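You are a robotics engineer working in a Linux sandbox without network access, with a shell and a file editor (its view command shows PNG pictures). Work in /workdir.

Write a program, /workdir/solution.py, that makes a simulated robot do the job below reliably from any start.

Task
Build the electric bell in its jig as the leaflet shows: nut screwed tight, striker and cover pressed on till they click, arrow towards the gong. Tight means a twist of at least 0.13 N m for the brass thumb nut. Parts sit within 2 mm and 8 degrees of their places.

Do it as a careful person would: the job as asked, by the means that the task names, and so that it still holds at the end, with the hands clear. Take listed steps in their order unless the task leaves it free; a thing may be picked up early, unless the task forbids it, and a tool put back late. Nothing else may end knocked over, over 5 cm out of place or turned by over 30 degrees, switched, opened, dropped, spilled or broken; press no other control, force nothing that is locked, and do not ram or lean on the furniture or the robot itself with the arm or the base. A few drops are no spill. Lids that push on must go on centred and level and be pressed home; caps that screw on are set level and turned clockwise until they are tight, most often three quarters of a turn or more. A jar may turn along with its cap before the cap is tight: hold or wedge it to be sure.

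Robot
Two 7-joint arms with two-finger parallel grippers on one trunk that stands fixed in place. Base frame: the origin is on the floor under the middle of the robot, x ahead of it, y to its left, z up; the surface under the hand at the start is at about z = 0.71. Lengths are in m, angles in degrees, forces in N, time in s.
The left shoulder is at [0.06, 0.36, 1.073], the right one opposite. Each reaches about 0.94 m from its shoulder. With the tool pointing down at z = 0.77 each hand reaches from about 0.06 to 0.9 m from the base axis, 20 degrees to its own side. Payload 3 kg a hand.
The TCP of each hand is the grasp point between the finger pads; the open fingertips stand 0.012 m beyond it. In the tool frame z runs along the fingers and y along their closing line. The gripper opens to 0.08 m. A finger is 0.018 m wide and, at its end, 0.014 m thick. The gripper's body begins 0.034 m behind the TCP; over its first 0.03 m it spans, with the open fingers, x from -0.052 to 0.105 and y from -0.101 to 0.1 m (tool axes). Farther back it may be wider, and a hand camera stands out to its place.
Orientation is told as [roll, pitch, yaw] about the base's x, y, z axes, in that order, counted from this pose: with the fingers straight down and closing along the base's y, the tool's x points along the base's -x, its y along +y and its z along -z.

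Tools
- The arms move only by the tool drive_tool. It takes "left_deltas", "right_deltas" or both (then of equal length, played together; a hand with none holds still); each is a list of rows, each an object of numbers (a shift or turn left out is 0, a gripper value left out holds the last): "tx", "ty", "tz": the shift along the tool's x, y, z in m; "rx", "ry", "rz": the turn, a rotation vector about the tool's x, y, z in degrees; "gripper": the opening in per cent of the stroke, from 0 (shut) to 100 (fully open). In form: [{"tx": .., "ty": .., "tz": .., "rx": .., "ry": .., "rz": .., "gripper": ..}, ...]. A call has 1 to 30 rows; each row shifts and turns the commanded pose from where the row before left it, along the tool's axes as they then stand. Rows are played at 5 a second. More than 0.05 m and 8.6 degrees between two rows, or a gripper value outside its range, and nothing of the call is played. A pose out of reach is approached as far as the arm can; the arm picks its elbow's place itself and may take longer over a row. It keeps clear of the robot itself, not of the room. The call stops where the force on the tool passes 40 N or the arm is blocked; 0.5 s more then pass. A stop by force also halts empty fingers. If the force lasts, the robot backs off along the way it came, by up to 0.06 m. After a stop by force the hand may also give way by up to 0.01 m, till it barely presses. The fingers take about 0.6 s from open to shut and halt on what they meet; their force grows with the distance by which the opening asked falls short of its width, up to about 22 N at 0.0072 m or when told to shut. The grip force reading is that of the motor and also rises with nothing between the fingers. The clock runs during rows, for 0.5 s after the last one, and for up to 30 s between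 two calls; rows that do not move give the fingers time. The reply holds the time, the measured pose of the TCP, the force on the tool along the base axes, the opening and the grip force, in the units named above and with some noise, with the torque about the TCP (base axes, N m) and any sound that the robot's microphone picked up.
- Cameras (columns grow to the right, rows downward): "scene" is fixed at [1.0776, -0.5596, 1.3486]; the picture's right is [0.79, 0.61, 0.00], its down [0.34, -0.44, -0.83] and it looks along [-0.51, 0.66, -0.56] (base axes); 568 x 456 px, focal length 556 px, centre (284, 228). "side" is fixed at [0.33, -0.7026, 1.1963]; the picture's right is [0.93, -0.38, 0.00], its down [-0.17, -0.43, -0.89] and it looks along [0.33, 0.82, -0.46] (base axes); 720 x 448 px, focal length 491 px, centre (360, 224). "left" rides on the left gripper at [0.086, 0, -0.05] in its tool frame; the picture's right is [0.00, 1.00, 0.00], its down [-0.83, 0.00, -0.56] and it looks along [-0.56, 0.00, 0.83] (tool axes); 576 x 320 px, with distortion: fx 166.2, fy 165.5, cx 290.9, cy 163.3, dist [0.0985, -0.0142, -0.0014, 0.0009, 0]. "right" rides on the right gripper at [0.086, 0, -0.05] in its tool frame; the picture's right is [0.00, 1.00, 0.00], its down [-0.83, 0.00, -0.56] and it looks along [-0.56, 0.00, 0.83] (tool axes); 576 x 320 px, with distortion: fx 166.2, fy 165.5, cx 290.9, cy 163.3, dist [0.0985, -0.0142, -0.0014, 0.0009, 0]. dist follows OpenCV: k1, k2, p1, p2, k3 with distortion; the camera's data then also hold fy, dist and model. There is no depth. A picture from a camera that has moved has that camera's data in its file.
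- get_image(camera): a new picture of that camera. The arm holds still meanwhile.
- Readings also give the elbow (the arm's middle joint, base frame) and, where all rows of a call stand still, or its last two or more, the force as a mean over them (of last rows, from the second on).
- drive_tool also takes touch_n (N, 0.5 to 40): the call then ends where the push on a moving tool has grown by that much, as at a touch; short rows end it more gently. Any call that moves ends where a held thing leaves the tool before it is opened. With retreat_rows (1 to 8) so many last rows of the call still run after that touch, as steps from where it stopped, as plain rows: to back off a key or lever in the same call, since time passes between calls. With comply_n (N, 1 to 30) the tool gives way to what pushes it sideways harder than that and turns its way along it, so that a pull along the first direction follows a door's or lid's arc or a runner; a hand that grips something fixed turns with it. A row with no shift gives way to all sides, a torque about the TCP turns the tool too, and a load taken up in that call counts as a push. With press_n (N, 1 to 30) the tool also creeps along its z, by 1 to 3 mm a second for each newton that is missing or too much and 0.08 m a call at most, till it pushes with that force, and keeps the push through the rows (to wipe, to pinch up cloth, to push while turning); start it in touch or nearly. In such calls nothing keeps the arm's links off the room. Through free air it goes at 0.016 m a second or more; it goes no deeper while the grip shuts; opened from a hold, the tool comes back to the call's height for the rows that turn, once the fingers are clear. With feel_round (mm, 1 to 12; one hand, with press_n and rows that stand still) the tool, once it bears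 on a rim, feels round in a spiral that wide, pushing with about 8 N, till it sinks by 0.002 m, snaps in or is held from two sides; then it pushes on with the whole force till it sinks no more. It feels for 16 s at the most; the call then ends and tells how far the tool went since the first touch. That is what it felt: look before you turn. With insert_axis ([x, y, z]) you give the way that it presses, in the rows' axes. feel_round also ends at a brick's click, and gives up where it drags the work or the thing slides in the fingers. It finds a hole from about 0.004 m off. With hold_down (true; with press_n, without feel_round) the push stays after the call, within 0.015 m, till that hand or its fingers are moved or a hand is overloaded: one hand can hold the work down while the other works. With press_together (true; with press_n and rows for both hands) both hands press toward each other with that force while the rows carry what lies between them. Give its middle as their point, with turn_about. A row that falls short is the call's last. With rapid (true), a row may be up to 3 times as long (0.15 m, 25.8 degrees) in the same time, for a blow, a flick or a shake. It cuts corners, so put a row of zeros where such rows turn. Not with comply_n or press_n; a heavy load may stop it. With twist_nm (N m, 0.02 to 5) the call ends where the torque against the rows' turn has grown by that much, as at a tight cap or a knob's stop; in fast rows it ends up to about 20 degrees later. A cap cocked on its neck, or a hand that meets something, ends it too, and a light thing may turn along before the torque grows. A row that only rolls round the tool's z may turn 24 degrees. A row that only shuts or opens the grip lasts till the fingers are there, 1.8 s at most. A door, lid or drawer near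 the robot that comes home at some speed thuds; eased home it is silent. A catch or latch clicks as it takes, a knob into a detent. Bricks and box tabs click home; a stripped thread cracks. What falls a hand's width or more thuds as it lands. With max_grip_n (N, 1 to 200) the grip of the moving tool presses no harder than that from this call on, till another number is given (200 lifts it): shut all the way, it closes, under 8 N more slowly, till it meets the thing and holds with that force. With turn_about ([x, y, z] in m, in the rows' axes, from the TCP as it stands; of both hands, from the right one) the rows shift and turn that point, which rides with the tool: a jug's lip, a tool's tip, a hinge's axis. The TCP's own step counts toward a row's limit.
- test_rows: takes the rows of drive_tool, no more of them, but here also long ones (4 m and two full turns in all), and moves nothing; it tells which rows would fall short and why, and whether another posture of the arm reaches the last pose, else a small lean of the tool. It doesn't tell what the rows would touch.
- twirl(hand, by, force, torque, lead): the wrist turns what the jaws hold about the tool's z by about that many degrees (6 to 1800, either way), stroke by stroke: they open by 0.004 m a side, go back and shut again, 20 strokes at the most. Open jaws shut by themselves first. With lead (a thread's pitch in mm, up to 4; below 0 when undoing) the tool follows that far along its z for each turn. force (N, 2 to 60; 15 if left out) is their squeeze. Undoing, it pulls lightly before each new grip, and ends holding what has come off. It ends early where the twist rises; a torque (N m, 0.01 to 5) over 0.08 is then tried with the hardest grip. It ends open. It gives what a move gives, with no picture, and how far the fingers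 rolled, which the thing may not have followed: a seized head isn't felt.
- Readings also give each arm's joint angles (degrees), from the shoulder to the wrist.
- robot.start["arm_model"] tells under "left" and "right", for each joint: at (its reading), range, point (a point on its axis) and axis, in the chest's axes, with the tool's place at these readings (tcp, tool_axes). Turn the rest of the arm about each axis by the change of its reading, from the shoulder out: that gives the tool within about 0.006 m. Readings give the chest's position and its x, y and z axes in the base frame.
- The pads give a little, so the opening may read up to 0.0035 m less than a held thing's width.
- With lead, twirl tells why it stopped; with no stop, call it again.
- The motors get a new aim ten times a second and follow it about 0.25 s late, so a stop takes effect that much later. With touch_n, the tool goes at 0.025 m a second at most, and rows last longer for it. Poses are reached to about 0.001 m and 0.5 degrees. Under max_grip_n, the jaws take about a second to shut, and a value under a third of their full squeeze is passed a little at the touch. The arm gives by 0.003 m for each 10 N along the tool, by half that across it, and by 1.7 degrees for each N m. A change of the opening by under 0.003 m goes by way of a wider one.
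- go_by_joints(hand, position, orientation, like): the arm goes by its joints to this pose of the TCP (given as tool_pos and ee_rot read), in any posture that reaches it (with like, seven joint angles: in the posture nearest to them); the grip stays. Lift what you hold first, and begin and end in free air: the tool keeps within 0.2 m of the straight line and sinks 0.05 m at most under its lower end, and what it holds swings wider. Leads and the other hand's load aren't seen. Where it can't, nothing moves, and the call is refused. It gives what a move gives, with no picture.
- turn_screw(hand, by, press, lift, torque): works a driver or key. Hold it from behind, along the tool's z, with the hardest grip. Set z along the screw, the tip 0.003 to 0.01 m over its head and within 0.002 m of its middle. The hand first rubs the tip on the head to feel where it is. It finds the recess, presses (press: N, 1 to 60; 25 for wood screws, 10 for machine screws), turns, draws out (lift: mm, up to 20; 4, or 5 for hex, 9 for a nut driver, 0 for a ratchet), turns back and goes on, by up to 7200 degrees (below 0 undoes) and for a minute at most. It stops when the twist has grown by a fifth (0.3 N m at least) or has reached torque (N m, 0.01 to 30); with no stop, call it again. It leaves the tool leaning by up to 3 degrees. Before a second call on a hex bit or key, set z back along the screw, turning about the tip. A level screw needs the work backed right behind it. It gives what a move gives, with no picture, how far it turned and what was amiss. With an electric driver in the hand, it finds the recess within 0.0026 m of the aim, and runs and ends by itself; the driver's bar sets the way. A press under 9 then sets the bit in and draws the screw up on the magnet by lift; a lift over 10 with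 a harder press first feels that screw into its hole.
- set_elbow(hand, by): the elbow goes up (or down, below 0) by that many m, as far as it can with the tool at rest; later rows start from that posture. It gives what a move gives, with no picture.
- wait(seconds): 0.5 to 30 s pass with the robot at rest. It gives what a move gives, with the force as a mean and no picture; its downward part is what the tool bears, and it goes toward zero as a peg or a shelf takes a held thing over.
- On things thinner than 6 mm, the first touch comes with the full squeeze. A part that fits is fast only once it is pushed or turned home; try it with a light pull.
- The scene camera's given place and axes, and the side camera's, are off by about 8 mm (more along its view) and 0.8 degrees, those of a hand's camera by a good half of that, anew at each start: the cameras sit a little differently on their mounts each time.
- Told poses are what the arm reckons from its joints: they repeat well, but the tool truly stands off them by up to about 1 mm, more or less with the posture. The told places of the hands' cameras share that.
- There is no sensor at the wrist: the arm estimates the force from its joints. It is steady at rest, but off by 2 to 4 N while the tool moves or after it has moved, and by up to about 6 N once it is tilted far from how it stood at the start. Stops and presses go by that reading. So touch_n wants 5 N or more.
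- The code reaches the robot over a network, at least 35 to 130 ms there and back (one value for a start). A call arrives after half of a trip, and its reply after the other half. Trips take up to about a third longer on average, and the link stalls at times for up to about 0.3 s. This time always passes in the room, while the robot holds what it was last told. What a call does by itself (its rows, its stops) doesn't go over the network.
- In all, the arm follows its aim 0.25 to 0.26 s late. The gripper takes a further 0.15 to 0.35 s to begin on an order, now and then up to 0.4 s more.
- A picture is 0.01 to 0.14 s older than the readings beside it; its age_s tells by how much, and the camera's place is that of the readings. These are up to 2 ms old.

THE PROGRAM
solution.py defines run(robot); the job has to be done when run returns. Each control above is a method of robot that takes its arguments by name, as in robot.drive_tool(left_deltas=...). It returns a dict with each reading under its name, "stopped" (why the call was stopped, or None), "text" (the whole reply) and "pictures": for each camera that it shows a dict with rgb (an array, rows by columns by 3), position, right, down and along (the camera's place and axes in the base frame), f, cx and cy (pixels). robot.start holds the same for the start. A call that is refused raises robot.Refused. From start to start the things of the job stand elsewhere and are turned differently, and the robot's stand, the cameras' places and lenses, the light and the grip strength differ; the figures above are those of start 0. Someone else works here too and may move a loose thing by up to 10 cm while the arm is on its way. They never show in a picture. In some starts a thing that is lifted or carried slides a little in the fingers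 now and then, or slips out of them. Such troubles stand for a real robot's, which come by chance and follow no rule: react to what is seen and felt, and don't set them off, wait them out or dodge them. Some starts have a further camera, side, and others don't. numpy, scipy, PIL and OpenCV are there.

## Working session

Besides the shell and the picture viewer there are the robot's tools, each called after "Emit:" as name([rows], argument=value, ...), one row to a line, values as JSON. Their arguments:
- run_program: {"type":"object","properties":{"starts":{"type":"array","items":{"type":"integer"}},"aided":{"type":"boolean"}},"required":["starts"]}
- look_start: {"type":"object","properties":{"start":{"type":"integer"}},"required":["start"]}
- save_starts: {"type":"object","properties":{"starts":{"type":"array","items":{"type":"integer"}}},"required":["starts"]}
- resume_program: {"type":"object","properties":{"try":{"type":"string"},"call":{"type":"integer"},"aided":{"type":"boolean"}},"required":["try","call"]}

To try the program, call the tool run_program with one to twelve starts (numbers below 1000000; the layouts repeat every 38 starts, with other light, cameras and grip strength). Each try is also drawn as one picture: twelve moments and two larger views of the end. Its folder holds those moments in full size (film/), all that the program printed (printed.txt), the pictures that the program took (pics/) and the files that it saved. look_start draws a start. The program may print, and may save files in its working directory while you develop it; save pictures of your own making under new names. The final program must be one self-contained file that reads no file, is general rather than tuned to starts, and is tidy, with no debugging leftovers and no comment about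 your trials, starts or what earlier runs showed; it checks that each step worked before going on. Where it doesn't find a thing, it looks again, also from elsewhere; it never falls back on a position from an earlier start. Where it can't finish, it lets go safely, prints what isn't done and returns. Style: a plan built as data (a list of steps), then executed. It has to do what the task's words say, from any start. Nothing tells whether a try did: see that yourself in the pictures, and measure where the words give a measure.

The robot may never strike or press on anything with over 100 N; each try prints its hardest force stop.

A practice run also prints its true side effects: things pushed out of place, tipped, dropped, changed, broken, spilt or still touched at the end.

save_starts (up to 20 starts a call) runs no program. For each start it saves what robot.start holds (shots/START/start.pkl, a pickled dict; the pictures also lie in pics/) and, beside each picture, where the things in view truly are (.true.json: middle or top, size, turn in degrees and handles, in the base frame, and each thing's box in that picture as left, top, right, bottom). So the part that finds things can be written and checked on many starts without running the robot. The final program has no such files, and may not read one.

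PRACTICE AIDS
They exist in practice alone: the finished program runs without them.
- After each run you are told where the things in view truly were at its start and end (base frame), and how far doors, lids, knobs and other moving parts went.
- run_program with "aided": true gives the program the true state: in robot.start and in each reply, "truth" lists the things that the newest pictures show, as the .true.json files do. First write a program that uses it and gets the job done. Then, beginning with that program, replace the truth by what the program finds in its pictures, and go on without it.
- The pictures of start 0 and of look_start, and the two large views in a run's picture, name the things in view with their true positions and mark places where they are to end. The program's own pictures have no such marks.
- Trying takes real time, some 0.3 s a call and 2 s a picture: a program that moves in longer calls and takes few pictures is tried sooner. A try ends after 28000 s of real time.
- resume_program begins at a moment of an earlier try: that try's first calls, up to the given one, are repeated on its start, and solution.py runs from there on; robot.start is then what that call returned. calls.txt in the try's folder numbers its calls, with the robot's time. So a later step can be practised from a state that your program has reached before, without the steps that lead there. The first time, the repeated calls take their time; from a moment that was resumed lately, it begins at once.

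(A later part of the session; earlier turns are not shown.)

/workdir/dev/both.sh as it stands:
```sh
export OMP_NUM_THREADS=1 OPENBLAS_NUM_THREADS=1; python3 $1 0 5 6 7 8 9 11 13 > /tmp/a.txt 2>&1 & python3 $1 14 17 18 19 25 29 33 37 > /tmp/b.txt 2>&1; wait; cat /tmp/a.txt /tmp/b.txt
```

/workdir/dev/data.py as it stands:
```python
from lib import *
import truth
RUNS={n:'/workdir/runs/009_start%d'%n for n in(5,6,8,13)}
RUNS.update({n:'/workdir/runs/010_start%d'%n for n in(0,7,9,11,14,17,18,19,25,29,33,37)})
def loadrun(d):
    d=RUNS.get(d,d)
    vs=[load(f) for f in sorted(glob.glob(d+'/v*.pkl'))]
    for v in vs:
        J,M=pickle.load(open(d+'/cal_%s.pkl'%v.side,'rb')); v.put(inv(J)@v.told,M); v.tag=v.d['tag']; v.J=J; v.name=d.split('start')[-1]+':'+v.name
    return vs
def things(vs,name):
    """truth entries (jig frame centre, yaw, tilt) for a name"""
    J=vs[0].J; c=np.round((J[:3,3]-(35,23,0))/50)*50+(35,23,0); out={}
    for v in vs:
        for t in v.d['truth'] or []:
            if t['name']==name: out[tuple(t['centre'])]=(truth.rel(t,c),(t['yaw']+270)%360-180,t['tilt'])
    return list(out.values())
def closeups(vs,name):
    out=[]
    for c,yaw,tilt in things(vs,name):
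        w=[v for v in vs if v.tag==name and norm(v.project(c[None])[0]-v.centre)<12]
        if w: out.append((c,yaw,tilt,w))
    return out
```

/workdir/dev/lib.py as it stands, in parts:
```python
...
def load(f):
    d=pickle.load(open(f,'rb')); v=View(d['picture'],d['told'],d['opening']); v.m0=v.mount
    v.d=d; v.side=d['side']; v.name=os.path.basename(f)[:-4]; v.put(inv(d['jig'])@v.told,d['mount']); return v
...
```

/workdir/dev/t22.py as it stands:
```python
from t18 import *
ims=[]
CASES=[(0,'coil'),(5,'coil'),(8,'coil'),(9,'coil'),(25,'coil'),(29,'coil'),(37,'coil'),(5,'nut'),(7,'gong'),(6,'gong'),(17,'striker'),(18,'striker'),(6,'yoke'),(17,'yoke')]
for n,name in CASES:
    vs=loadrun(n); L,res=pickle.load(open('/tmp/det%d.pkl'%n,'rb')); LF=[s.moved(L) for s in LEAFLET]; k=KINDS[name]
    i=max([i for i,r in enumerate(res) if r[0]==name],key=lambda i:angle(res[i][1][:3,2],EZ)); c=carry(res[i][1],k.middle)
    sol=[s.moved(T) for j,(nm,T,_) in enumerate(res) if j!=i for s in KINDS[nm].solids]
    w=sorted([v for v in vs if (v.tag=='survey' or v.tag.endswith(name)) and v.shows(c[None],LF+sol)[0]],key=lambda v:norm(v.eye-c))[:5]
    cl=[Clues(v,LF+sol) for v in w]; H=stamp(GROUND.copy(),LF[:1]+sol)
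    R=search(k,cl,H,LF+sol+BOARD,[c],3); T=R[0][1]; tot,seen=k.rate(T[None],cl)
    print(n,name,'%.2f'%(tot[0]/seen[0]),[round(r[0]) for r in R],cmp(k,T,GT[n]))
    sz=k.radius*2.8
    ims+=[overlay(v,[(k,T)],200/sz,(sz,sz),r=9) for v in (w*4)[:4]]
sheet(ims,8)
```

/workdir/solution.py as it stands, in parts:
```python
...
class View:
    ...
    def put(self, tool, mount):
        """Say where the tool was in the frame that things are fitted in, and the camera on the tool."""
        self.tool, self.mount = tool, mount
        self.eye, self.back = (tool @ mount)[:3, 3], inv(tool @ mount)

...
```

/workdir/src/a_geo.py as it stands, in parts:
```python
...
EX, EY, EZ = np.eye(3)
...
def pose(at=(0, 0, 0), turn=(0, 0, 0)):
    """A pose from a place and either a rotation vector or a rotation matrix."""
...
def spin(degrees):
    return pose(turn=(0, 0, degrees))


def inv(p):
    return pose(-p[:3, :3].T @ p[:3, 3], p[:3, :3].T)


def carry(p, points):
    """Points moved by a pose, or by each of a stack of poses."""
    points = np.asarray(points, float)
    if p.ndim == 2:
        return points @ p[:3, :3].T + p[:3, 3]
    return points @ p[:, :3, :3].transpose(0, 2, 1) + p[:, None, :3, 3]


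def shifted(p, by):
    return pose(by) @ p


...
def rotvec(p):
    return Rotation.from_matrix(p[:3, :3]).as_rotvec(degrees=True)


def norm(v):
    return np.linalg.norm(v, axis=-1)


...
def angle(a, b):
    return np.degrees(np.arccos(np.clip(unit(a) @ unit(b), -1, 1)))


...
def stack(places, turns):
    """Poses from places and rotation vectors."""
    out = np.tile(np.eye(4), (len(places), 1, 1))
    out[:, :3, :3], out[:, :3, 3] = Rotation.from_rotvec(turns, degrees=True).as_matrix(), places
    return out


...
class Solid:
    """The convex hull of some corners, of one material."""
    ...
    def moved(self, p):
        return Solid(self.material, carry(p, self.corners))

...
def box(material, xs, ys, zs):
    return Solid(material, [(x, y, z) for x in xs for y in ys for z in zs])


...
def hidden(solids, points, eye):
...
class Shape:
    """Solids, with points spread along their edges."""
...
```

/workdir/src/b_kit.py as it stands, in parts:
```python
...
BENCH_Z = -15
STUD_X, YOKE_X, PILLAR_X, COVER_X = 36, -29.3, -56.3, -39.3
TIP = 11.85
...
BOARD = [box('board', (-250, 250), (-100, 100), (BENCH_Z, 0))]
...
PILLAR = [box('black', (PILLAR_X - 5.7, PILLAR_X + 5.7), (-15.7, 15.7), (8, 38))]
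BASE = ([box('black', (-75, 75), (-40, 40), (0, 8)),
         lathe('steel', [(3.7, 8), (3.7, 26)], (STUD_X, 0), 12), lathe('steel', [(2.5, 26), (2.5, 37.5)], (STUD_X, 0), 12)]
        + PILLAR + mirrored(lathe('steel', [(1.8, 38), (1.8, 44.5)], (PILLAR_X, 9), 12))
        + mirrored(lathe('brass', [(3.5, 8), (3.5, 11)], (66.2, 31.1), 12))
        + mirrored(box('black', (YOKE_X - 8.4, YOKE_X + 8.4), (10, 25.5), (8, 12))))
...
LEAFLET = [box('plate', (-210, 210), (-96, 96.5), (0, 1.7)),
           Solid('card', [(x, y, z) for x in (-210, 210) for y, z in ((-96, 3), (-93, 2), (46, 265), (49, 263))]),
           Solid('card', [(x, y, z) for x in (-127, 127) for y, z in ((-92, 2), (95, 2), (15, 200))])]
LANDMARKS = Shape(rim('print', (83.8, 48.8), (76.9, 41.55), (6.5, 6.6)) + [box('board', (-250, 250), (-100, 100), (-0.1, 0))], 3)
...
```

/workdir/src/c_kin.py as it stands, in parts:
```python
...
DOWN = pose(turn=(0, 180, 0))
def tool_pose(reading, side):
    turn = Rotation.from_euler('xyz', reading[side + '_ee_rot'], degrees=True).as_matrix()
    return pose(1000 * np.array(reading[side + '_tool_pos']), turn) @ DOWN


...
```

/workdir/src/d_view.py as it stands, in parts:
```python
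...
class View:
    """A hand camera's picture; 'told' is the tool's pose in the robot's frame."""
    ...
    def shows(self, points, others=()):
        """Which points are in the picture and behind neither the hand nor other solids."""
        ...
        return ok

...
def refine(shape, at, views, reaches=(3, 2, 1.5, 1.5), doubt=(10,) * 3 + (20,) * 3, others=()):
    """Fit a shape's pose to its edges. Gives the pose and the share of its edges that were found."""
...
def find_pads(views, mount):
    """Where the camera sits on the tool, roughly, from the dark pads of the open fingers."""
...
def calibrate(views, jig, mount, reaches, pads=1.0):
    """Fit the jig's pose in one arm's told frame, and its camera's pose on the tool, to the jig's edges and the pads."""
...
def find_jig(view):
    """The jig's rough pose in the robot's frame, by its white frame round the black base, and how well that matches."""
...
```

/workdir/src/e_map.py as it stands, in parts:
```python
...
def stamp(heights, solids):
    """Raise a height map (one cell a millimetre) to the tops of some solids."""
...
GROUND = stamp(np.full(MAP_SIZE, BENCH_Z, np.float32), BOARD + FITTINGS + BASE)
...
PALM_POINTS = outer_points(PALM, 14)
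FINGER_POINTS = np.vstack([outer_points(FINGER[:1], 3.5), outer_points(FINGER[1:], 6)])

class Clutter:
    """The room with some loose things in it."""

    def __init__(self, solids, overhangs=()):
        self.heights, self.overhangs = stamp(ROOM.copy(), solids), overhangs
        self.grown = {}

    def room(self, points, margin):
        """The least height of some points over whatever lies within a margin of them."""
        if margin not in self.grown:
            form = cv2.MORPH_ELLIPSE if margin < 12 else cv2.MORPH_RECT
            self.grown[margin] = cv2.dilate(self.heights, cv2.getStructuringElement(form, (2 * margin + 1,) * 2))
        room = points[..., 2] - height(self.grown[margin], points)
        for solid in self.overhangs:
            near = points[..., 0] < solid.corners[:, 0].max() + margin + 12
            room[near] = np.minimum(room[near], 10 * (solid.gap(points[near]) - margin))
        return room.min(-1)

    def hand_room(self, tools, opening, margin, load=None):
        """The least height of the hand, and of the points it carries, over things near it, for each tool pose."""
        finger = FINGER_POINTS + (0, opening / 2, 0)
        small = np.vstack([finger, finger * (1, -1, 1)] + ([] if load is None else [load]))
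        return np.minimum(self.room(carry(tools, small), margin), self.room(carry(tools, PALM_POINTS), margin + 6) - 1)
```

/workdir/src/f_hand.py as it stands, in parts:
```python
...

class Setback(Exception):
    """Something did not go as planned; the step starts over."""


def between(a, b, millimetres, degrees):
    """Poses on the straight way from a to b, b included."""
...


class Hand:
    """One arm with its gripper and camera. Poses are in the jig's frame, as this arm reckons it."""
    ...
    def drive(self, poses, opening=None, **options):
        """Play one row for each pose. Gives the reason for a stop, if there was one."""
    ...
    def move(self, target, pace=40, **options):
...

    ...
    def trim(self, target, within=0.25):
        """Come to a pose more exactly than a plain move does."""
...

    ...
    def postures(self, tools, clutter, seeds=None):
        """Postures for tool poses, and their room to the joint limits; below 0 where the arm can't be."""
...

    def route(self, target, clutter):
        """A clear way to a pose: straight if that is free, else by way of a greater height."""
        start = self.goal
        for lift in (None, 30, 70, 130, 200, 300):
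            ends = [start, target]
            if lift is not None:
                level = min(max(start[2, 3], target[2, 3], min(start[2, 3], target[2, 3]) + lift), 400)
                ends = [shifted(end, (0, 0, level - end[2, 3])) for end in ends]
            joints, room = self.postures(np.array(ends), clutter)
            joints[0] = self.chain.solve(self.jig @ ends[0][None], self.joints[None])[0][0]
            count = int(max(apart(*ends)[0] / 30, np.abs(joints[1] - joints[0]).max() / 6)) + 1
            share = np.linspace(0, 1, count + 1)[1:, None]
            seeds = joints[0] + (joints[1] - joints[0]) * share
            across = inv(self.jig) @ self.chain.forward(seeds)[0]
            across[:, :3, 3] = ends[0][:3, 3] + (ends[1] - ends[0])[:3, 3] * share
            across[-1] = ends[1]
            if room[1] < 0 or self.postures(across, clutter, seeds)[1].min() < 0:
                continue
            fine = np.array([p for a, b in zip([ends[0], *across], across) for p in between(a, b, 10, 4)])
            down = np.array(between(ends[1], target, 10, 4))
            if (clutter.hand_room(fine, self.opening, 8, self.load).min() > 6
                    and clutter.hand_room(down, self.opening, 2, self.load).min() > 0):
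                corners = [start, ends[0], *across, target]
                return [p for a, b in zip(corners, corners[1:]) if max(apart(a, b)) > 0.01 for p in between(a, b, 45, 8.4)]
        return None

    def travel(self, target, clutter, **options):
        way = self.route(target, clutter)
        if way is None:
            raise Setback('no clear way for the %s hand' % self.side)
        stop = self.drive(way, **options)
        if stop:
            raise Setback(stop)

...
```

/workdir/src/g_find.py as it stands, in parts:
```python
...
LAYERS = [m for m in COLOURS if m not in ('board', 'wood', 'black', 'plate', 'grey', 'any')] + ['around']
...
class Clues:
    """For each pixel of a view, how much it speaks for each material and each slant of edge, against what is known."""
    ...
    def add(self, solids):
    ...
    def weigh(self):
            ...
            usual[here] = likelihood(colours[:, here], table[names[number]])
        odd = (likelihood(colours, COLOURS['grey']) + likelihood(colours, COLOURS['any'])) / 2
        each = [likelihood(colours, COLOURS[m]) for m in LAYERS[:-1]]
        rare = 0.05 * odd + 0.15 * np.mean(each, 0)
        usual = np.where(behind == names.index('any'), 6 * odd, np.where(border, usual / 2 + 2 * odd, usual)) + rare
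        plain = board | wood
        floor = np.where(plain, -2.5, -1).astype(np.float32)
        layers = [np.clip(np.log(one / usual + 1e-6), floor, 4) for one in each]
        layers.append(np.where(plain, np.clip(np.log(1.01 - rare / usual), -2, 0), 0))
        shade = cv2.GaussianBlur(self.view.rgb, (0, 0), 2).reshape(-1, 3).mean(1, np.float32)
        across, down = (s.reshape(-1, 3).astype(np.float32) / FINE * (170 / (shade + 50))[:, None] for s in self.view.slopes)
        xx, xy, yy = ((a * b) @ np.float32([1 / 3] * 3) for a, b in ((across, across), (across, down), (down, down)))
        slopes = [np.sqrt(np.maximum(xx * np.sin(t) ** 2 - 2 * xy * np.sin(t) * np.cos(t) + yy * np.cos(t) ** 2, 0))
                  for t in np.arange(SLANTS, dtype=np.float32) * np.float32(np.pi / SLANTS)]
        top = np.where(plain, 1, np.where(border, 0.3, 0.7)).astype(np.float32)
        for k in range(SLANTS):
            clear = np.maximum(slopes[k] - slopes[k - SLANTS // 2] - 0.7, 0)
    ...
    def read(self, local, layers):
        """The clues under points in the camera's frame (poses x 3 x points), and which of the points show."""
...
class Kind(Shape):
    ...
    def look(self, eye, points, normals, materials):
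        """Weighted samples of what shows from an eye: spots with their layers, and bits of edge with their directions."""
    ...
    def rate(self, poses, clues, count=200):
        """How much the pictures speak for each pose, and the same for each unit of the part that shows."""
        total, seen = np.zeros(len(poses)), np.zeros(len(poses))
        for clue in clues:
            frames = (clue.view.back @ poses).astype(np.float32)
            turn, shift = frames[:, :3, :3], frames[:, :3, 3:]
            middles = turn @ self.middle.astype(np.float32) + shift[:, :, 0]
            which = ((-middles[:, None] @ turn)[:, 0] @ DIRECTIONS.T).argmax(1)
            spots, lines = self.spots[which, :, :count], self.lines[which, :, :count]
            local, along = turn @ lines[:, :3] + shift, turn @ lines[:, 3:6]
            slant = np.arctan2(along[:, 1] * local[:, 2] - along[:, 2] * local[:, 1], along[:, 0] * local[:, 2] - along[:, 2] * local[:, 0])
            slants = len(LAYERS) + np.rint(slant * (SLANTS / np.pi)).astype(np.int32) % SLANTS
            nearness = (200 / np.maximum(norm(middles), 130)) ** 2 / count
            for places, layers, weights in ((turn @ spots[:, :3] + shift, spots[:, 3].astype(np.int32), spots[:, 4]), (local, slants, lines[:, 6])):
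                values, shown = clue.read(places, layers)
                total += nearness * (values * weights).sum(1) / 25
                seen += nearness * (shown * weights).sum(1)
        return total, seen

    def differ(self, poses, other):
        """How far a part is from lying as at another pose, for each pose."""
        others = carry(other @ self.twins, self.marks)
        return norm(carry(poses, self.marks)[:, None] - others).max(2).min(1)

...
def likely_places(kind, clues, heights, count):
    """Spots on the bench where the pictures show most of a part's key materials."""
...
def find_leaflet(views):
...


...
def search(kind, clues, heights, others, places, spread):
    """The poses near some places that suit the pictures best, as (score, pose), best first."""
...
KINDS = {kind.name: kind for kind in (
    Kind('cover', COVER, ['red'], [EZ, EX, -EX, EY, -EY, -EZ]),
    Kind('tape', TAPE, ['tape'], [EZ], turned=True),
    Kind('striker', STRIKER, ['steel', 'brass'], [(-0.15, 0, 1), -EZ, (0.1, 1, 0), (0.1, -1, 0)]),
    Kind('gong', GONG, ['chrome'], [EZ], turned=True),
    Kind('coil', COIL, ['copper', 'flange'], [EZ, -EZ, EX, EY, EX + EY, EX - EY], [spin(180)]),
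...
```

View /workdir/pics/m.png

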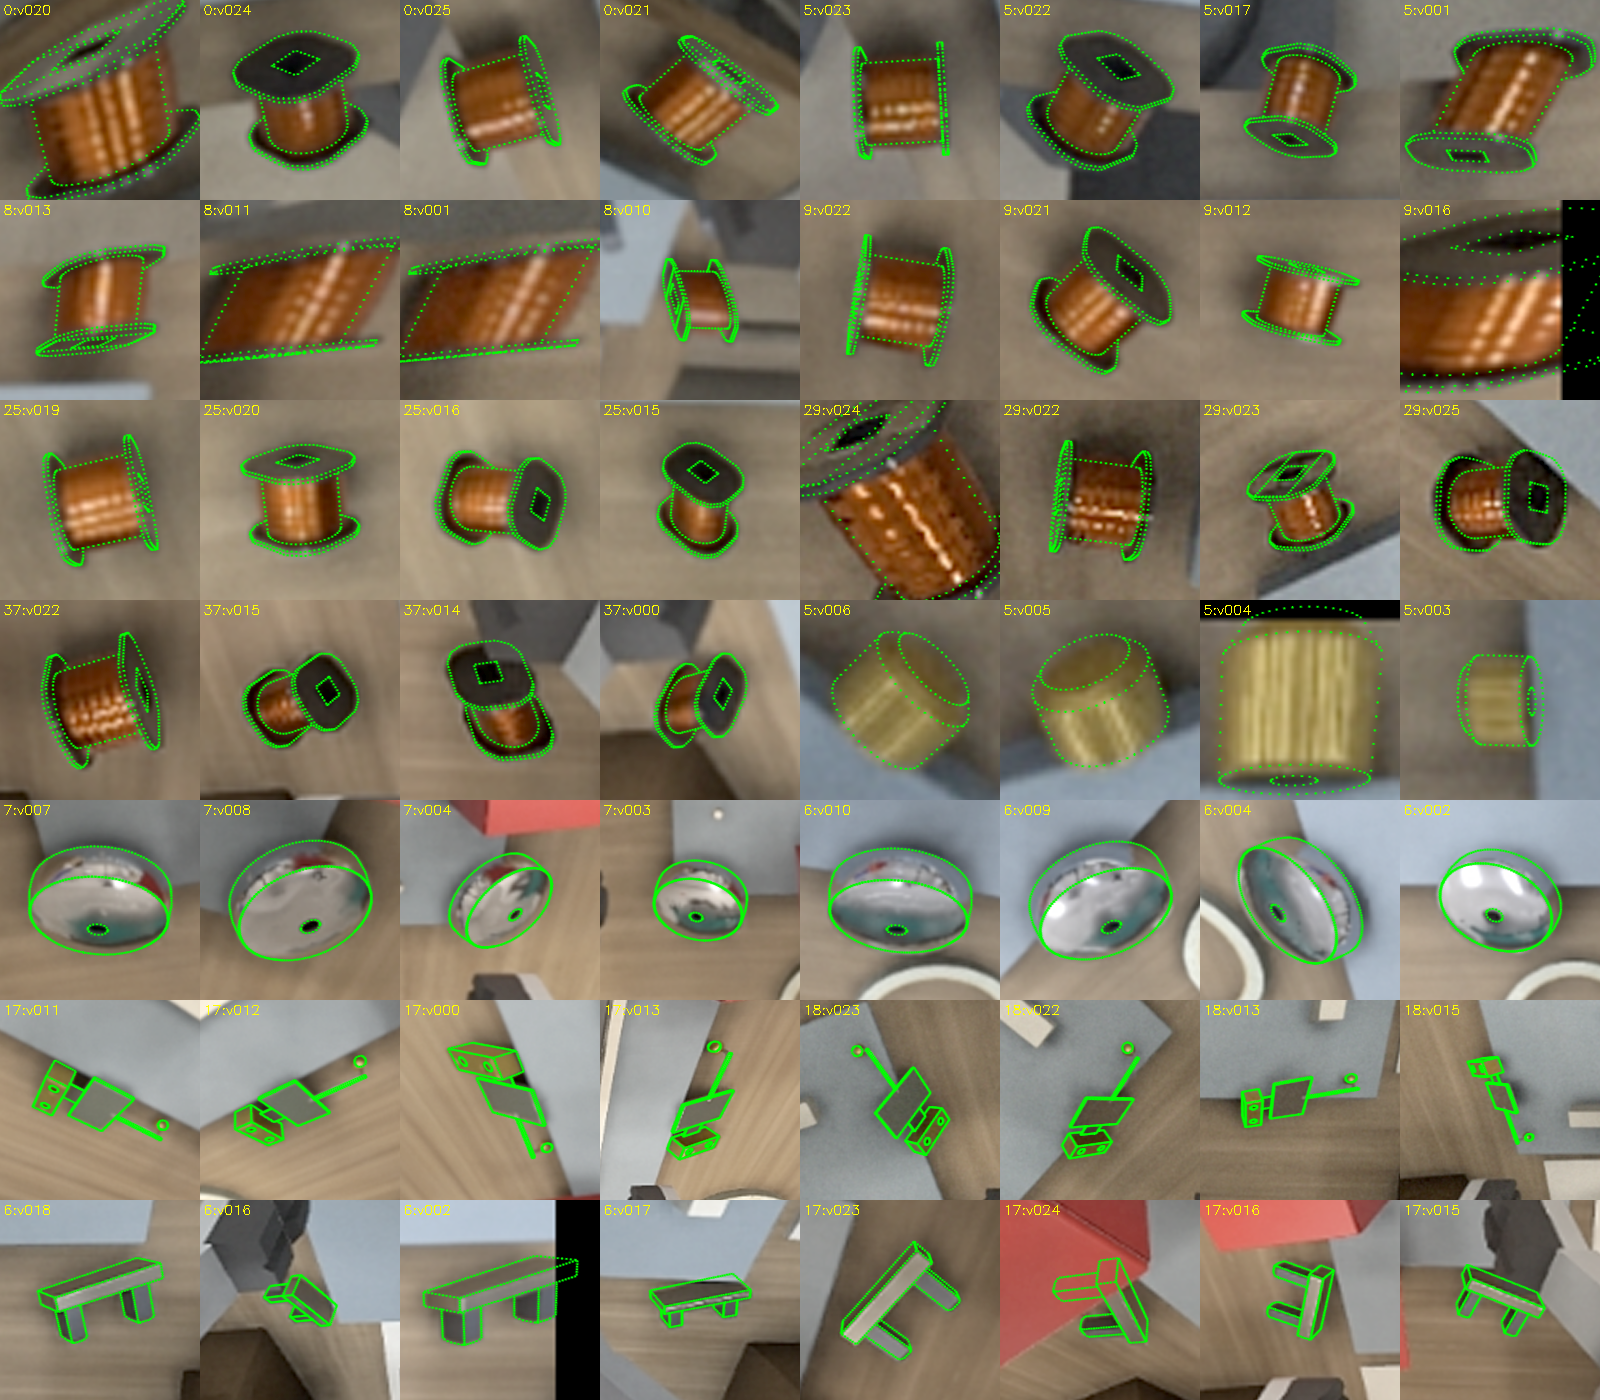

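```bash
cd /workdir
python3 - <<'P'
s=open('src/g_find.py').read()
s=s.replace("np.clip(np.log(1.01 - rare / usual), -2, 0), 0))","np.clip(np.log(1.15 - rare / usual), -2, 0.1), 0))")
s=s.replace('''    def differ(self''','''    def missing(self, at, clues):
        """The share of a part's place where the pictures show bare bench, and how many times over that place shows."""
        points, bare, seen = carry(at, self.feet), 0, 0
        for clue in clues:
            values, shown = clue.read(carry(clue.view.back, points).T[None], LAYERS.index('around'))
            bare, seen = bare + (values > 0).mean(), seen + (values != 0).mean()
        return bare / max(seen, 0.01), seen

    def differ(self''')
open('src/g_find.py','w').write(s)
s=open('src/e_map.py').read()
s=s.replace('''    def hand_room(self, tools, opening, margin, load=None):
        """The least height of the hand, and of the points it carries, over things near it, for each tool pose."""
        finger = FINGER_POINTS + (0, opening / 2, 0)
        small = np.vstack([finger, finger * (1, -1, 1)] + ([] if load is None else [load]))
        return np.minimum(self.room(carry(tools, small), margin), self.room(carry(tools, PALM_POINTS), margin + 6) - 1)
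''','''    def finger_room(self, tools, opening, margin, points=FINGER_POINTS):
        side = tools[:, None, :3, 1] * np.reshape(opening, (-1, 1, 1)) / 2
        return np.minimum(*(self.room(carry(tools, points * (1, sign, 1)) + sign * side, margin) for sign in (1, -1)))

    def hand_room(self, tools, opening, margin, load=None):
        """The least height of the hand, and of the points it carries, over things near it, for each tool pose."""
        room = np.minimum(self.finger_room(tools, opening, margin), self.room(carry(tools, PALM_POINTS), margin + 6) - 1)
        return room if load is None else np.minimum(room, self.room(carry(tools, load), margin))
''')
s=s.replace("\n\n\nclass Clutter","""
TIP_POINTS = np.array([(x, y, TIP) for x in np.linspace(-9, 9, 5) for y in np.linspace(0, 14.5, 4)])


class Clutter""")
open('src/e_map.py','w').write(s)
P
cat > src/h_grip.py <<'P'
# ---------------------------------------------------------------- ways to take hold of a part

ALL_ROUND = range(0, 360, 15)
# Faces that the pads can pinch: turns of the closing line from the part's y, half their width, their lower and upper end.
PINCHES = {'yoke': [((0, 180), 3.5, 9, 27), ((0, 180), 5.8, 0, 7.8)],
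           'coil': [(ALL_ROUND, 2, 0, 19)],
           'spacer': [(ALL_ROUND, 0, 0, 18)],
           'gong': [(ALL_ROUND, 0, 0, 9)],
           'nut': [(ALL_ROUND, 0, 0, 11.3)],
           'striker': [((0, 180), 5.9, 0, 11.6)],
           'cover': [((0, 90, 180, 270), 12, 0, 47)]}
GRIP = np.dtype([('pose', float, (4, 4)), ('width', float), ('gap', float), ('cost', float),
                 ('turn', int), ('lean', int), ('aside', float), ('pinch', int)])


def pad_places(half, low, high):
    """Tool poses, for a closing line along y, whose pads cover enough of a face; with leans, side shifts and costs."""
    face = np.array([(x, 0, z) for x in np.linspace(-half, half, 1 + int(half)) for z in np.arange(low + 0.5, high)])
    leans, asides, depths = np.mgrid[-180:180:10, -6:7:3, -8:(high - low) / 2 + 10:1.0].reshape(3, -1)
    poses = stack(np.tile((0, 0, (low + high) / 2), (len(leans), 1)), leans[:, None] * EY) @ DOWN
    poses = poses @ stack(-np.c_[asides, 0 * asides, depths], np.zeros((len(leans), 3)))
    local = carry(np.linalg.inv(poses), face)
    under = (np.abs(local[..., 0]) < 8.7) & (local[..., 2] > -6) & (local[..., 2] < TIP)
    cover = np.hypot(*((np.where(under, local[..., k], -99).max(1) - np.where(under, local[..., k], 99).min(1)).clip(0) for k in (0, 2)))
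    sunk = np.where(under, TIP - local[..., 2], 0).max(1)
    costs = 0.35 * np.maximum(12 - cover, 0) + 0.35 * np.maximum(9 - sunk, 0) + 0.12 * np.abs(asides) + 0.03 * np.abs(depths - 3)
    good = (cover > 3.5) & (sunk > 3.5)
    return poses[good], leans[good], asides[good], costs[good]


def grips_on(kind, at, clutter):
    """The grips on a lying part that leave the fingertips room."""
    found = []
    for number, (turns, half, low, high) in enumerate(PINCHES[kind.name]):
        poses, leans, asides, costs = pad_places(half, low, high)
        band = kind.outside[(kind.outside[:, 2] > low - 0.1) & (kind.outside[:, 2] < high + 0.1)]
        for turn in turns:
            across = carry(spin(-turn), band)
            width = 2 * across[np.abs(across[:, 0]) < 9, 1].max()
            tools = at @ spin(turn) @ poses
            usable = (tools[:, 2, 2] < -0.5) & (np.abs(tools[:, 2, 1]) < 0.6)
            grips = np.zeros(usable.sum(), GRIP)
            grips['pose'], grips['lean'], grips['aside'] = spin(turn) @ poses[usable], leans[usable], asides[usable]
            grips['width'], grips['turn'], grips['pinch'], grips['cost'] = width, turn, number, np.inf
            for gap, margin, fine in ((5, 1, 2.5), (8, 2, 0.8), (14, 3, 0)):
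                room = np.min([clutter.finger_room(tools[usable], min(width + g, 80), margin, TIP_POINTS) for g in (0, gap)], 0)
                cost = np.where(room > 0.8, costs[usable] + fine + 0.4 * np.maximum(2.5 - room, 0), np.inf)
                grips['gap'][cost < grips['cost']] = min(gap, 80 - width)
                grips['cost'] = np.minimum(cost, grips['cost'])
            found.append(grips[np.isfinite(grips['cost'])])
    return np.concatenate(found)


def shortlist(kind, at, grips, clutter, count=150):
    """The cheapest grip from each direction, if the whole hand has room for it."""
    grips = grips[np.argsort(grips['cost'])]
    grips = grips[np.isfinite(grips['cost'])][:4000]
    if len(grips):
        local = carry(np.linalg.inv(grips['pose']), kind.feet)
        x, y, z = np.abs(local[..., 0]), np.abs(local[..., 1]), local[..., 2]
        grips = grips[~((x < 10.5) & (z < TIP + 1) & (y > grips['width'][:, None] / 2 + 1.5) | (z < -30)).any(1)]
    grips = grips[np.sort(np.unique(grips[['turn', 'lean', 'pinch']], return_index=True)[1])][:count]
    if len(grips):
        grips = grips[np.min([clutter.hand_room(at @ grips['pose'] @ pose((0, 0, -back)), grips['width'] + grips['gap'], 1)
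                              for back in (0, 15, 30, APPROACH)], 0) > 0.3]
    return grips


APPROACH = 45                                          # the hand comes at a part from this far back


def strain(hand, tools, clutter):
    """A cost for tool poses that grows near the arm's limits and is infinite beyond them."""
    room = hand.postures(tools, clutter)[1]
    return np.where(room > 4, np.maximum(25 - room, 0) / 10, np.inf)


def reach_cost(hand, tools, clutter):
    return np.maximum(strain(hand, tools, clutter), strain(hand, tools @ pose((0, 0, -APPROACH)), clutter))


def building_grip(step, kind, at, hands, clutter):
    """The best (cost, hand, grip, seat) for taking a part and building it in at one go, or None."""
    grips = grips_on(kind, at, clutter)
    grips = grips[(np.abs(grips['lean']) <= step.lean) & (grips['pinch'] == 0) & ((grips['aside'] == 0) | (step.lean > 0))]
    best = None
    for facing in step.facings:
        seats = pose(step.seat) @ stack(np.zeros((len(grips), 3)), (facing - grips['turn'])[:, None] * EZ)
        fits = kind.turned | ((facing - grips['turn']) % (360 // len(kind.twins)) == 0)
        some = grips[fits]
        tools = shifted(seats[fits], (0, 0, step.short)) @ some['pose']
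        room = np.min([clutter.finger_room(tools, np.minimum(some['width'] + g, 80), 2, TIP_POINTS) for g in (0, 6)], 0)
        some['cost'] += np.where(room > 1, 0.08 * np.abs(some['lean']) + 0.1 * np.abs(some['aside']), np.inf)
        some = shortlist(kind, at, some, clutter, 60)
        if not len(some):
            continue
        seats = pose(step.seat) @ stack(np.zeros((len(some), 3)), (facing - some['turn'])[:, None] * EZ)
        tools = shifted(seats, (0, 0, step.short)) @ some['pose']
        free = clutter.hand_room(tools, np.minimum(some['width'] + 6, 80), 1) > 0.3
        for hand, extra in hands:
            costs = np.where(free, some['cost'], np.inf) + extra + 0.4 * step.facings.index(facing)
            costs += reach_cost(hand, at @ some['pose'], clutter) + reach_cost(hand, tools, clutter)
            k = costs.argmin()
            if costs[k] < (best[0] if best else np.inf):
                best = costs[k], hand, some[k], seats[k]
    return best
P
cat > src/i_bench.py <<'P'
# ---------------------------------------------------------------- the bench: what lies where, and the hands that look at it

PARK = {'left': pose((250, 620, 1100), (0, 0, 40)) @ DOWN, 'right': pose((300, -620, 1100), (0, 0, -40)) @ DOWN}
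# The first views of each hand: the spot looked at, the heading, the lean and the distance.
TOUR = {'right': [((0, 0, 0), 180, 34, 170), ((0, 0, 0), 90, 25, 230), ((70, 120, 0), 90, 10, 210),
                  ((200, 10, 0), 90, 10, 220), ((200, 0, 0), 0, 25, 200)],
        'left': [((0, 0, 0), 0, 34, 170), ((0, 0, 0), 90, 25, 230), ((-70, 120, 0), 90, 10, 210),
                 ((-120, -20, 0), 90, 10, 220), ((-180, 0, 0), 180, 28, 220)]}
UNSEEN = [box('any', (-300, 350), (-150, 200), (0, 50))]


class Thing:
    def __init__(self, name):
        self.kind, self.at, self.built = KINDS[name], None, False

    @property
    def middle(self):
        return carry(self.at, self.kind.middle)

    @property
    def solids(self):
        return [] if self.at is None else [s.moved(self.at) for s in self.kind.solids]


class Bench:
    def __init__(self, robot):
        self.hands = [Hand(robot, side) for side in ('right', 'left')]
        self.active = None
        self.things = [Thing(name) for name in ('cover', 'tape', 'striker', 'gong', 'coil', 'coil', 'nut', 'spacer', 'yoke')]
        self.leaflet = [Solid(s.material, np.vstack([carry(pose((-472, y, BENCH_Z)), s.corners) for y in (-25, 15)])) for s in LEAFLET]
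        self.unseen = UNSEEN

    def solids(self, *without):
        return [s for thing in self.things if thing not in without for s in thing.solids]

    def clutter(self, *without):
        return Clutter(self.leaflet[:1] + self.unseen + self.solids(*without), self.leaflet[1:])

    def use(self, hand):
        """Make way for a hand by parking the other."""
        if self.active is not hand:
            other = self.hands[hand is self.hands[0]]
            park = inv(other.jig) @ PARK[other.side]
            if self.active is None:
                other.drive(between(other.goal, park, 45, 8))
            else:
                other.travel(park, self.clutter())
            self.active = hand

    def look_at(self, hand, spot, wishes, costs):
        """A view of a spot from the cheapest (heading, lean, distance) that the hand can get to, or None."""
        self.use(hand)
        clutter = self.clutter()
        tools = np.array([hand.facing(spot, *wish) for wish in wishes])
        joints, room = hand.postures(tools, clutter)
        costs = costs + np.abs(joints - hand.joints).max(1) / 150 + np.maximum(25 - room, 0) / 15
        costs[(room < 6) | (clutter.hand_room(tools, 80, 8) < 7)] = np.inf
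        for k in np.argsort(costs)[:12]:
            if np.isfinite(costs[k]) and hand.route(tools[k], clutter) is not None:
                hand.travel(tools[k], clutter, opening=80)
                return hand.look()
        return None

    def tour(self, hand):
        changes = np.mgrid[-40:41:20, -10:31:10, -30:31:30].reshape(3, -1).T
        views = [self.look_at(hand, spot, wish + changes, norm(changes / (20, 8, 30))) for spot, *wish in TOUR[hand.side]]
        return [view for view in views if view is not None]

    def start(self, pictures):
        """Find the jig, learn how each camera sits, and find everything."""
        jig = max((find_jig(View(pictures[h.side], h.aim, h.opening)) for h in self.hands), key=lambda found: found[0])[1]
        views = []
        for hand in self.hands:
            hand.jig = jig
        for hand in self.hands:
            hand.jig = jig
            own = self.tour(hand)
            jig, hand.mount, share = calibrate(own, jig, find_pads(own, hand.mount), (8, 6, 4, 3, 2, 1.5, 1.5))
            hand.jig, views = jig, views + own
        at, share = find_leaflet(views)
        if share > 0.3:
            self.leaflet = [s.moved(at) for s in LEAFLET]
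        self.find(self.things, views)
        self.unseen = []

    def clues(self, views, *without):
        solids = self.leaflet + self.solids(*without)
        return [Clues(view, solids) for view in views]

    def find(self, things, views, near=None):
        """Look for things in some views, anywhere or near a spot. What doesn't show well enough is marked as lost."""
        for thing in things:
            thing.at = None
        clues = self.clues(views)
        for thing in things:
            kind, solids = thing.kind, self.solids()
            heights = stamp(GROUND.copy(), self.leaflet[:1] + solids)
            places, spread = (likely_places(kind, clues, heights, 4), 0.25 * kind.radius) if near is None else ([near], 3)
            found = search(kind, clues, heights, self.leaflet + BOARD + PILLAR + solids, places, spread)
            total, seen = kind.rate(found[0][1][None], clues)
            thing.doubt = [(found[0][0] - score, at) for score, at in found[1:]]
            thing.quality = total[0] / max(seen[0], 1)
            if total[0] > 0.2 * seen[0] + 300:
                thing.at = max(found[0][1] @ kind.twins, key=lambda at: round(at[2, 2], 3))
                if thing is not things[-1]:
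                    for clue in clues:
                        clue.add(thing.solids)

    def inspect(self, thing, hand):
        """Close views of a thing from two sides."""
        wishes = np.array([(heading, lean, distance) for heading in range(0, 360, 20)
                           for lean, distance in ((34, 160), (20, 175), (48, 165), (30, 210), (56, 185))])
        spot, views = thing.middle, []
        eyes = np.array([(hand.facing(spot, *wish) @ hand.mount)[:3, 3] for wish in wishes])
        others, points = self.leaflet + BOARD + BASE + self.solids(thing), carry(thing.at, thing.kind.feet[:40])
        costs = np.abs(wishes[:, 1] - 34) / 30 + (wishes[:, 2] - 160) / 30 + [4 * hidden(others, points, eye).mean() for eye in eyes]
        for _ in range(2):
            view = self.look_at(hand, spot, wishes, costs)
            if view is not None:
                views.append(view)
                costs = costs + np.maximum(50 - angle(eyes - spot, view.eye - spot), 0) / 10
        return views
P
python3 - <<'P'
s=open('/workdir/src/f_hand.py').read()
s=s.replace("""        for lift in (None, 30, 70, 130, 200, 300):
            ends = [start, target]
            if lift is not None:
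                level = min(max(start[2, 3], target[2, 3], min(start[2, 3], target[2, 3]) + lift), 400)
""","""        for lift in (None, 0, 30, 70, 130, 200, 300):
            ends = [start, target]
            if lift is None and norm((start - target)[:2, 3]) > 70 and min(start[2, 3], target[2, 3]) < CRUISE:
                continue
            if lift is not None:
                level = min(max(start[2, 3], target[2, 3], max(min(start[2, 3], target[2, 3]), CRUISE) + lift), 400)
""")
s=s.replace("class Setback","CRUISE = 85                                            # the tool's least height on longer ways\n\n\nclass Setback")
s=s.replace("""        stop = self.drive(way, **options)
""","""        stop = self.drive(way or [target], **options)
""")
open('/workdir/src/f_hand.py','w').write(s)
P
cat > dev/rec.py <<'P'
import pickle, time, resource
np.set_printoptions(precision=2, suppress=True, linewidth=200)
_count = [0]; _calls = [0]; _t0 = time.time(); _log = open('log.txt', 'w')
def log(*a): print(*a, file=_log, flush=True)
def _saved(self):
    self.reading = self.robot.wait(seconds=0.5)
    r = self.robot.get_image(camera=self.side)
    picture = r['pictures'][self.side]
    view = View(picture, tool_pose(self.reading, self.side), self.opening)
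    view.put(self.tool, self.mount)
    view.truth = r.get('truth'); view.n = _count[0]
    pickle.dump(dict(picture=picture, told=view.told, opening=view.opening, side=self.side, jig=self.jig, mount=self.mount, truth=r.get('truth'), tag=getattr(self, 'tag', '')), open('v%03d.pkl' % _count[0], 'wb'))
    log('  view', _count[0], self.side, self.tool[:3, 3])
    _count[0] += 1
    return view
Hand.look = _saved
class Spy:
    """logs every call"""
    def __init__(s, robot): s.r = robot; s.start = robot.start; s.Refused = robot.Refused; s.hands = {}
    def __getattr__(s, name):
        def call(**k):
            r = getattr(s.r, name)(**k); _calls[0] += 1
            if name == 'get_image' or name == 'wait' and k['seconds'] == 0.5: return r
            side = k.get('hand') or ('left' if 'left_deltas' in k else 'right'); h = s.hands.get(side)
            rows = k.get(side + '_deltas', [])
            opts = {a: b for a, b in k.items() if 'deltas' not in a and a != 'hand'}
            if h is not None:
                T = inv(h.jig) @ tool_pose(r, side)
                log('   #%d t%.0f %s %s n%d g%s %s -> %s F%s w%.1f gf%.0f %s' % (_calls[0], r['time'], side[0], name[:5], len(rows), ('%.0f' % (0.8 * rows[0]['gripper']) if rows and 'gripper' in rows[0] else '-'), opts or '', T[:3, 3], np.round(r[side + '_wrist_force'], 0), 1000 * r[side + '_gripper_width'], r[side + '_grip_force'], extra(r)))
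            return r
        return call
def extra(r):
    return ' | '.join(l for l in r['text'].split('\n') if l.strip() and not l.startswith(('left_', 'right_', 'chest', 'time')))[:400]
P
cat > dev/x5.py <<'P'
from collections import namedtuple
Step = namedtuple('Step', 'part seat rise short lean facings')
PLAN = [Step('yoke', (YOKE_X, 0, 8), 4, 0, 20, (180, 0)),
        Step('coil', (YOKE_X, 15, 15.8), 21.2, 11.5, 10, (180, 0)),
        Step('coil', (YOKE_X, -15, 15.8), 21.2, 11.5, 10, (180, 0)),
        Step('spacer', (STUD_X, 0, 8), 29.5, 0, 10, (180, 0, 90)),
        Step('gong', (STUD_X, 0, 10.5), 12, 0, 10, (180, 0)),
        Step('nut', (STUD_X, 0, 27.5), 10, 0, 0, (90, 180, 0)),
        Step('striker', (PILLAR_X, 0, 38), 6.5, 0, 20, (180, 0)),
        Step('cover', (COVER_X, 0, 8), 42, 0, 20, (180, 0, 90, 270))]
JIG = Shape(LANDMARKS.solids[:4] + BASE[1:6], 1.5)
def one(b, step):
    thing = [t for t in b.things if t.kind.name == step.part and not t.built][0]; kind = thing.kind
    log('STEP', step.part, thing.middle, angle(thing.at[:3, 2], EZ))
    plan = building_grip(step, kind, thing.at, [(h, 0.3 * (h is not b.active)) for h in b.hands], b.clutter(thing))
    if plan is None: print('no grip', step.part); return False
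    hand = plan[1]
    views = b.inspect(thing, hand); b.find([thing], views, thing.middle)
    if thing.at is None: print('lost', step.part); return False
    cost, hand, grip, seat = building_grip(step, kind, thing.at, [(hand, 0)], b.clutter(thing))
    log(' grip', hand.side, cost, grip['turn'], grip['lean'], grip['aside'], grip['gap'], grip['pose'][:3, 3], 'at', thing.middle, angle(thing.at[:3, 2], EZ), thing.quality)
    tool = thing.at @ grip['pose']
    hand.travel(tool @ pose((0, 0, -APPROACH)), b.clutter())
    views.append(hand.look())
    at, share = refine(kind, thing.at, views, (1.5, 1.5), (1, 1, .2, .2, .2, 3))
    log(' last look', carry(at, kind.middle), share)
    tool = at @ grip['pose']
    hand.drive(between(hand.goal, tool @ pose((0, 0, -APPROACH + 20)), 10, 4), grip['width'] + grip['gap'])
    hand.drive(between(hand.goal, tool, 3, 4), touch_n=7)
    hand.trim(tool)
    hand.grip(0)
    held = inv(hand.tool) @ at
    thing.at = None
    hand.drive(between(hand.goal, shifted(hand.goal, (0, 0, 30)), 8, 4))
    hand.load = carry(held, kind.feet)
    clutter = b.clutter()
    hover = shifted(seat, (0, 0, step.rise + 22 + 10 * (step.part == 'yoke'))) @ inv(held)
    hand.travel(hover, clutter)
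    for up in (4,):
        hand.move(shifted(seat, (0, 0, step.rise + up)) @ inv(held), 8)
        v = hand.look()
        mine = [s.moved(v.tool @ held) for s in kind.solids]
        D, q = refine(JIG, np.eye(4), [v], (3, 2, 1.5, 1.5), (1, 1, 1, .2, .2, .3), mine + b.solids())
        P, q2 = refine(kind, v.tool @ held, [v], (3, 2, 1.5, 1.5), (.5, .5, .5, .5, 2, .5), PILLAR)
        log(' hover jig', carry(D, step.seat) - step.seat, rotvec(D), q, 'part', carry(P, kind.middle) - carry(v.tool @ held, kind.middle), rotvec(P @ inv(v.tool @ held)), q2)
        pickle.dump((v.n, v.tool @ held, P, D, step.part), open('h%03d.pkl' % v.n, 'wb'))
        held = inv(v.tool) @ P
    goal = D @ seat @ inv(held)
    hand.move(shifted(goal, (0, 0, step.rise + 2)), 4); hand.trim(shifted(goal, (0, 0, step.rise + 2)))
    off = hand.goal[:3, 3] - hand.tool[:3, 3]
    end = shifted(goal, (off[0], off[1], step.short - 1.5 * (step.short == 0)))
    stop = hand.drive(between(hand.goal, end, 1.2, 4), touch_n=8)
    left = hand.tool[2, 3] - goal[2, 3]
    log(' inserted, left', left, stop)
    if step.part == 'nut':
        hand.look()
        for k in range(4):
            r = hand.call('twirl', by=720, force=20, torque=0.2, lead=1)
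            log(r['text'])
            hand.look()
            if 'twist' in extra(r) or r['stopped']: break
    elif left > step.short + 1.5:
        hand.look()
        hand.drive([hand.goal] * 3, press_n=12, feel_round=3)
        log(' felt, left', hand.tool[2, 3] - goal[2, 3], (hand.tool - goal)[:2, 3])
        if hand.tool[2, 3] - goal[2, 3] > step.short + 1.5:
            hand.drive(between(hand.goal, shifted(hand.goal, (0, 0, step.short - (hand.tool[2, 3] - goal[2, 3]) - 4 * (step.short == 0))), 1, 4), touch_n=15)
            log(' again, left', hand.tool[2, 3] - goal[2, 3])
    hand.grip(grip['width'] + 7); hand.load = None
    hand.drive(between(hand.goal, hand.goal @ pose((0, 0, -35)), 8, 4))
    thing.at = seat
    if step.part in ('striker', 'cover'):
        hand.grip(0)
        top = pose(step.seat) @ pose((0, 0, {'striker': 11.6, 'cover': 47}[step.part] + TIP)) @ spin(180) @ DOWN
        hand.move(shifted(top, (0, 0, 10)), 8)
        hand.drive(between(hand.goal, shifted(top, (0, 0, -3)), 1, 4), touch_n=6)
        for f in (10, 15, 20, 25, 30):
            hand.drive([hand.goal] * 6, press_n=f)
            log(' press', f, hand.tool[2, 3] - top[2, 3])
        hand.move(shifted(top, (0, 0, 40)), 8)
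    views = b.inspect(thing, hand)
    at, share = refine(kind, seat, views, (4, 3, 2, 1.5, 1.5), (2, 2, 3, 3, 3, 5), PILLAR + b.solids(thing))
    log(' check', at[:3, 3], rotvec(at @ inv(seat)), share)
    pickle.dump(([v.n for v in views], at, step.part), open('c%03d.pkl' % views[0].n, 'wb'))
    thing.built = True
    return True
def run(robot):
    robot = Spy(robot); b = Bench(robot); robot.hands = {h.side: h for h in b.hands}
    b.start(robot.start['pictures'])
    pickle.dump({h.side: (h.jig, h.mount) for h in b.hands}, open('cal.pkl', 'wb'))
    for t in b.things: log(t.kind.name, None if t.at is None else (t.middle, round(angle(t.at[:3, 2], EZ))), t.quality)
    for step in PLAN:
        if not one(b, step): break
    print(round(time.time() - _t0), resource.getrusage(0).ru_maxrss // 1024)
P
cd dev && cat > t23.py <<'P'
from data import *
exec(open('x5.py').read().split('JIG =')[0])
import truth
class R: pass
for n in map(int,sys.argv[1:]):
    r=R(); r.start=pickle.load(open('/workdir/shots/%d/start.pkl'%n,'rb'))
    b=Bench(r); L,res=pickle.load(open('/tmp/det%d.pkl'%n,'rb')); b.leaflet=[s.moved(L) for s in LEAFLET]; b.unseen=[]
    for h in b.hands: h.jig,h.mount=pickle.load(open(RUNS[n]+'/cal_%s.pkl'%h.side,'rb'))
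    for t,(nm,T,_) in zip(b.things,res): t.at=max(T@t.kind.twins,key=lambda a:round(a[2,2],3))
    out=[];t0=time.time()
    for st in PLAN:
        t=[t for t in b.things if t.kind.name==st.part and not t.built][0]
        p=building_grip(st,t.kind,t.at,[(h,0) for h in b.hands],b.clutter(t))
        out.append('%s t%d '%(st.part[:4],angle(t.at[:3,2],EZ))+('-----' if p is None else '%.1f%s l%d z%.1f g%d'%(p[0],p[1].side[0],p[2]['lean'],p[2]['pose'][2,3]-TIP,p[2]['gap'])))
        t.at=pose(st.seat); t.built=True
    print(n,'%ds'%(time.time()-t0),' | '.join(out))
P
bash both.sh t23.py
```

```text
0 3s yoke t0 0.0r l0 z9.2 g14 | coil t0 2.8r l0 z11.7 g14 | coil t89 ----- | spac t0 0.1r l0 z2.2 g14 | gong t0 2.9r l0 z0.7 g14 | nut t179 ----- | stri t8 ----- | cove t16 1.6r l20 z14.5 g10
5 3s yoke t0 0.0r l0 z9.2 g14 | coil t0 2.8r l0 z11.7 g14 | coil t90 ----- | spac t0 0.7r l0 z2.2 g14 | gong t8 4.9r l0 z2.6 g14 | nut t80 ----- | stri t1 ----- | cove t15 1.0r l-10 z14.6 g10
6 4s yoke t95 ----- | coil t44 5.2l l10 z10.9 g8 | coil t0 2.8r l0 z11.7 g14 | spac t0 0.1r l0 z2.2 g14 | gong t24 3.6r l0 z-0.3 g14 | nut t0 1.7r l0 z1.8 g14 | stri t8 ----- | cove t0 0.3r l0 z14.7 g10
7 3s yoke t95 ----- | coil t0 2.8r l0 z11.7 g14 | coil t0 7.0r l-10 z14.9 g14 | spac t89 ----- | gong t22 1.6r l0 z-0.3 g14 | nut t0 1.8l l0 z1.8 g14 | stri t1 0.3r l0 z3.0 g14 | cove t0 0.0r l0 z14.7 g10
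8 3s yoke t0 0.0r l0 z9.2 g14 | coil t0 2.8r l0 z11.7 g14 | coil t90 ----- | spac t0 0.1r l0 z2.2 g14 | gong t0 2.8r l0 z0.7 g14 | nut t0 1.9r l0 z1.8 g14 | stri t16 ----- | cove t12 0.0r l0 z14.7 g10
9 3s yoke t0 0.0r l0 z9.2 g14 | coil t0 2.8r l0 z11.7 g14 | coil t89 ----- | spac t0 0.1r l0 z2.2 g14 | gong t0 3.3r l0 z1.7 g14 | nut t0 1.8l l0 z1.8 g14 | stri t8 ----- | cove t16 0.0r l0 z14.7 g10
11 4s yoke t21 ----- | coil t0 2.8r l0 z11.7 g14 | coil t0 6.5r l10 z14.4 g8 | spac t0 0.9r l-10 z4.0 g14 | gong t0 2.8r l0 z0.7 g14 | nut t1 3.0r l0 z1.8 g8 | stri t16 ----- | cove t15 0.7r l0 z14.7 g10
13 3s yoke t0 0.4r l0 z16.1 g14 | coil t0 ----- | coil t35 3.2l l0 z11.7 g14 | spac t0 0.5l l0 z2.2 g14 | gong t0 2.6r l0 z0.7 g14 | nut t0 1.9l l0 z1.8 g14 | stri t13 ----- | cove t22 0.0r l0 z14.7 g10
14 3s yoke t0 0.0r l0 z9.2 g14 | coil t0 2.8r l0 z11.7 g14 | coil t89 ----- | spac t0 0.1r l0 z2.2 g14 | gong t0 2.9r l0 z0.7 g14 | nut t0 1.9r l0 z1.8 g14 | stri t5 1.8r l20 z3.3 g14 | cove t0 0.0r l0 z14.7 g10
17 3s yoke t96 ----- | coil t0 ----- | coil t0 ----- | spac t0 0.1r l0 z3.2 g14 | gong t0 3.3r l0 z1.7 g14 | nut t0 1.9r l0 z1.8 g14 | stri t26 ----- | cove t0 0.0r l0 z14.7 g10
18 5s yoke t0 0.0r l0 z9.2 g14 | coil t0 2.8r l0 z11.7 g14 | coil t0 ----- | spac t0 0.2r l0 z2.2 g14 | gong t0 2.7r l0 z0.7 g14 | nut t0 1.8l l0 z1.8 g14 | stri t37 ----- | cove t22 0.8r l-10 z14.6 g10
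19 5s yoke t32 0.5r l0 z13.2 g14 | coil t0 ----- | coil t16 ----- | spac t0 0.1r l0 z3.2 g14 | gong t0 3.3r l0 z1.7 g14 | nut t0 1.8l l0 z1.8 g14 | stri t8 3.9l l0 z3.0 g5 | cove t13 0.4r l0 z14.7 g10
25 4s yoke t0 0.0r l0 z9.2 g14 | coil t0 2.8r l0 z11.7 g14 | coil t90 ----- | spac t0 0.1r l0 z2.2 g14 | gong t0 3.3r l0 z1.7 g14 | nut t0 1.8l l0 z1.8 g14 | stri t8 ----- | cove t0 0.0r l0 z14.7 g10
29 4s yoke t0 0.4r l0 z17.1 g14 | coil t0 3.0r l-10 z11.4 g14 | coil t90 ----- | spac t0 0.1r l0 z2.1 g14 | gong t0 2.8r l0 z0.7 g14 | nut t0 2.4r l0 z1.8 g14 | stri t1 1.9r l0 z7.0 g14 | cove t12 0.0r l0 z14.7 g10
33 4s yoke t0 0.8l l0 z17.1 g14 | coil t0 2.9r l0 z11.7 g14 | coil t0 ----- | spac t0 0.1r l0 z2.2 g14 | gong t16 1.5r l0 z-1.3 g14 | nut t0 1.7l l0 z1.8 g14 | stri t0 ----- | cove t20 1.6r l20 z14.5 g10
37 3s yoke t0 0.0r l0 z9.2 g14 | coil t0 3.4r l0 z11.7 g14 | coil t89 ----- | spac t0 0.1r l0 z3.1 g14 | gong t0 3.4r l0 z1.7 g14 | nut t0 1.8r l0 z1.8 g14 | stri t14 1.9r l0 z6.0 g14 | cove t19 0.8r l10 z14.6 g10
```

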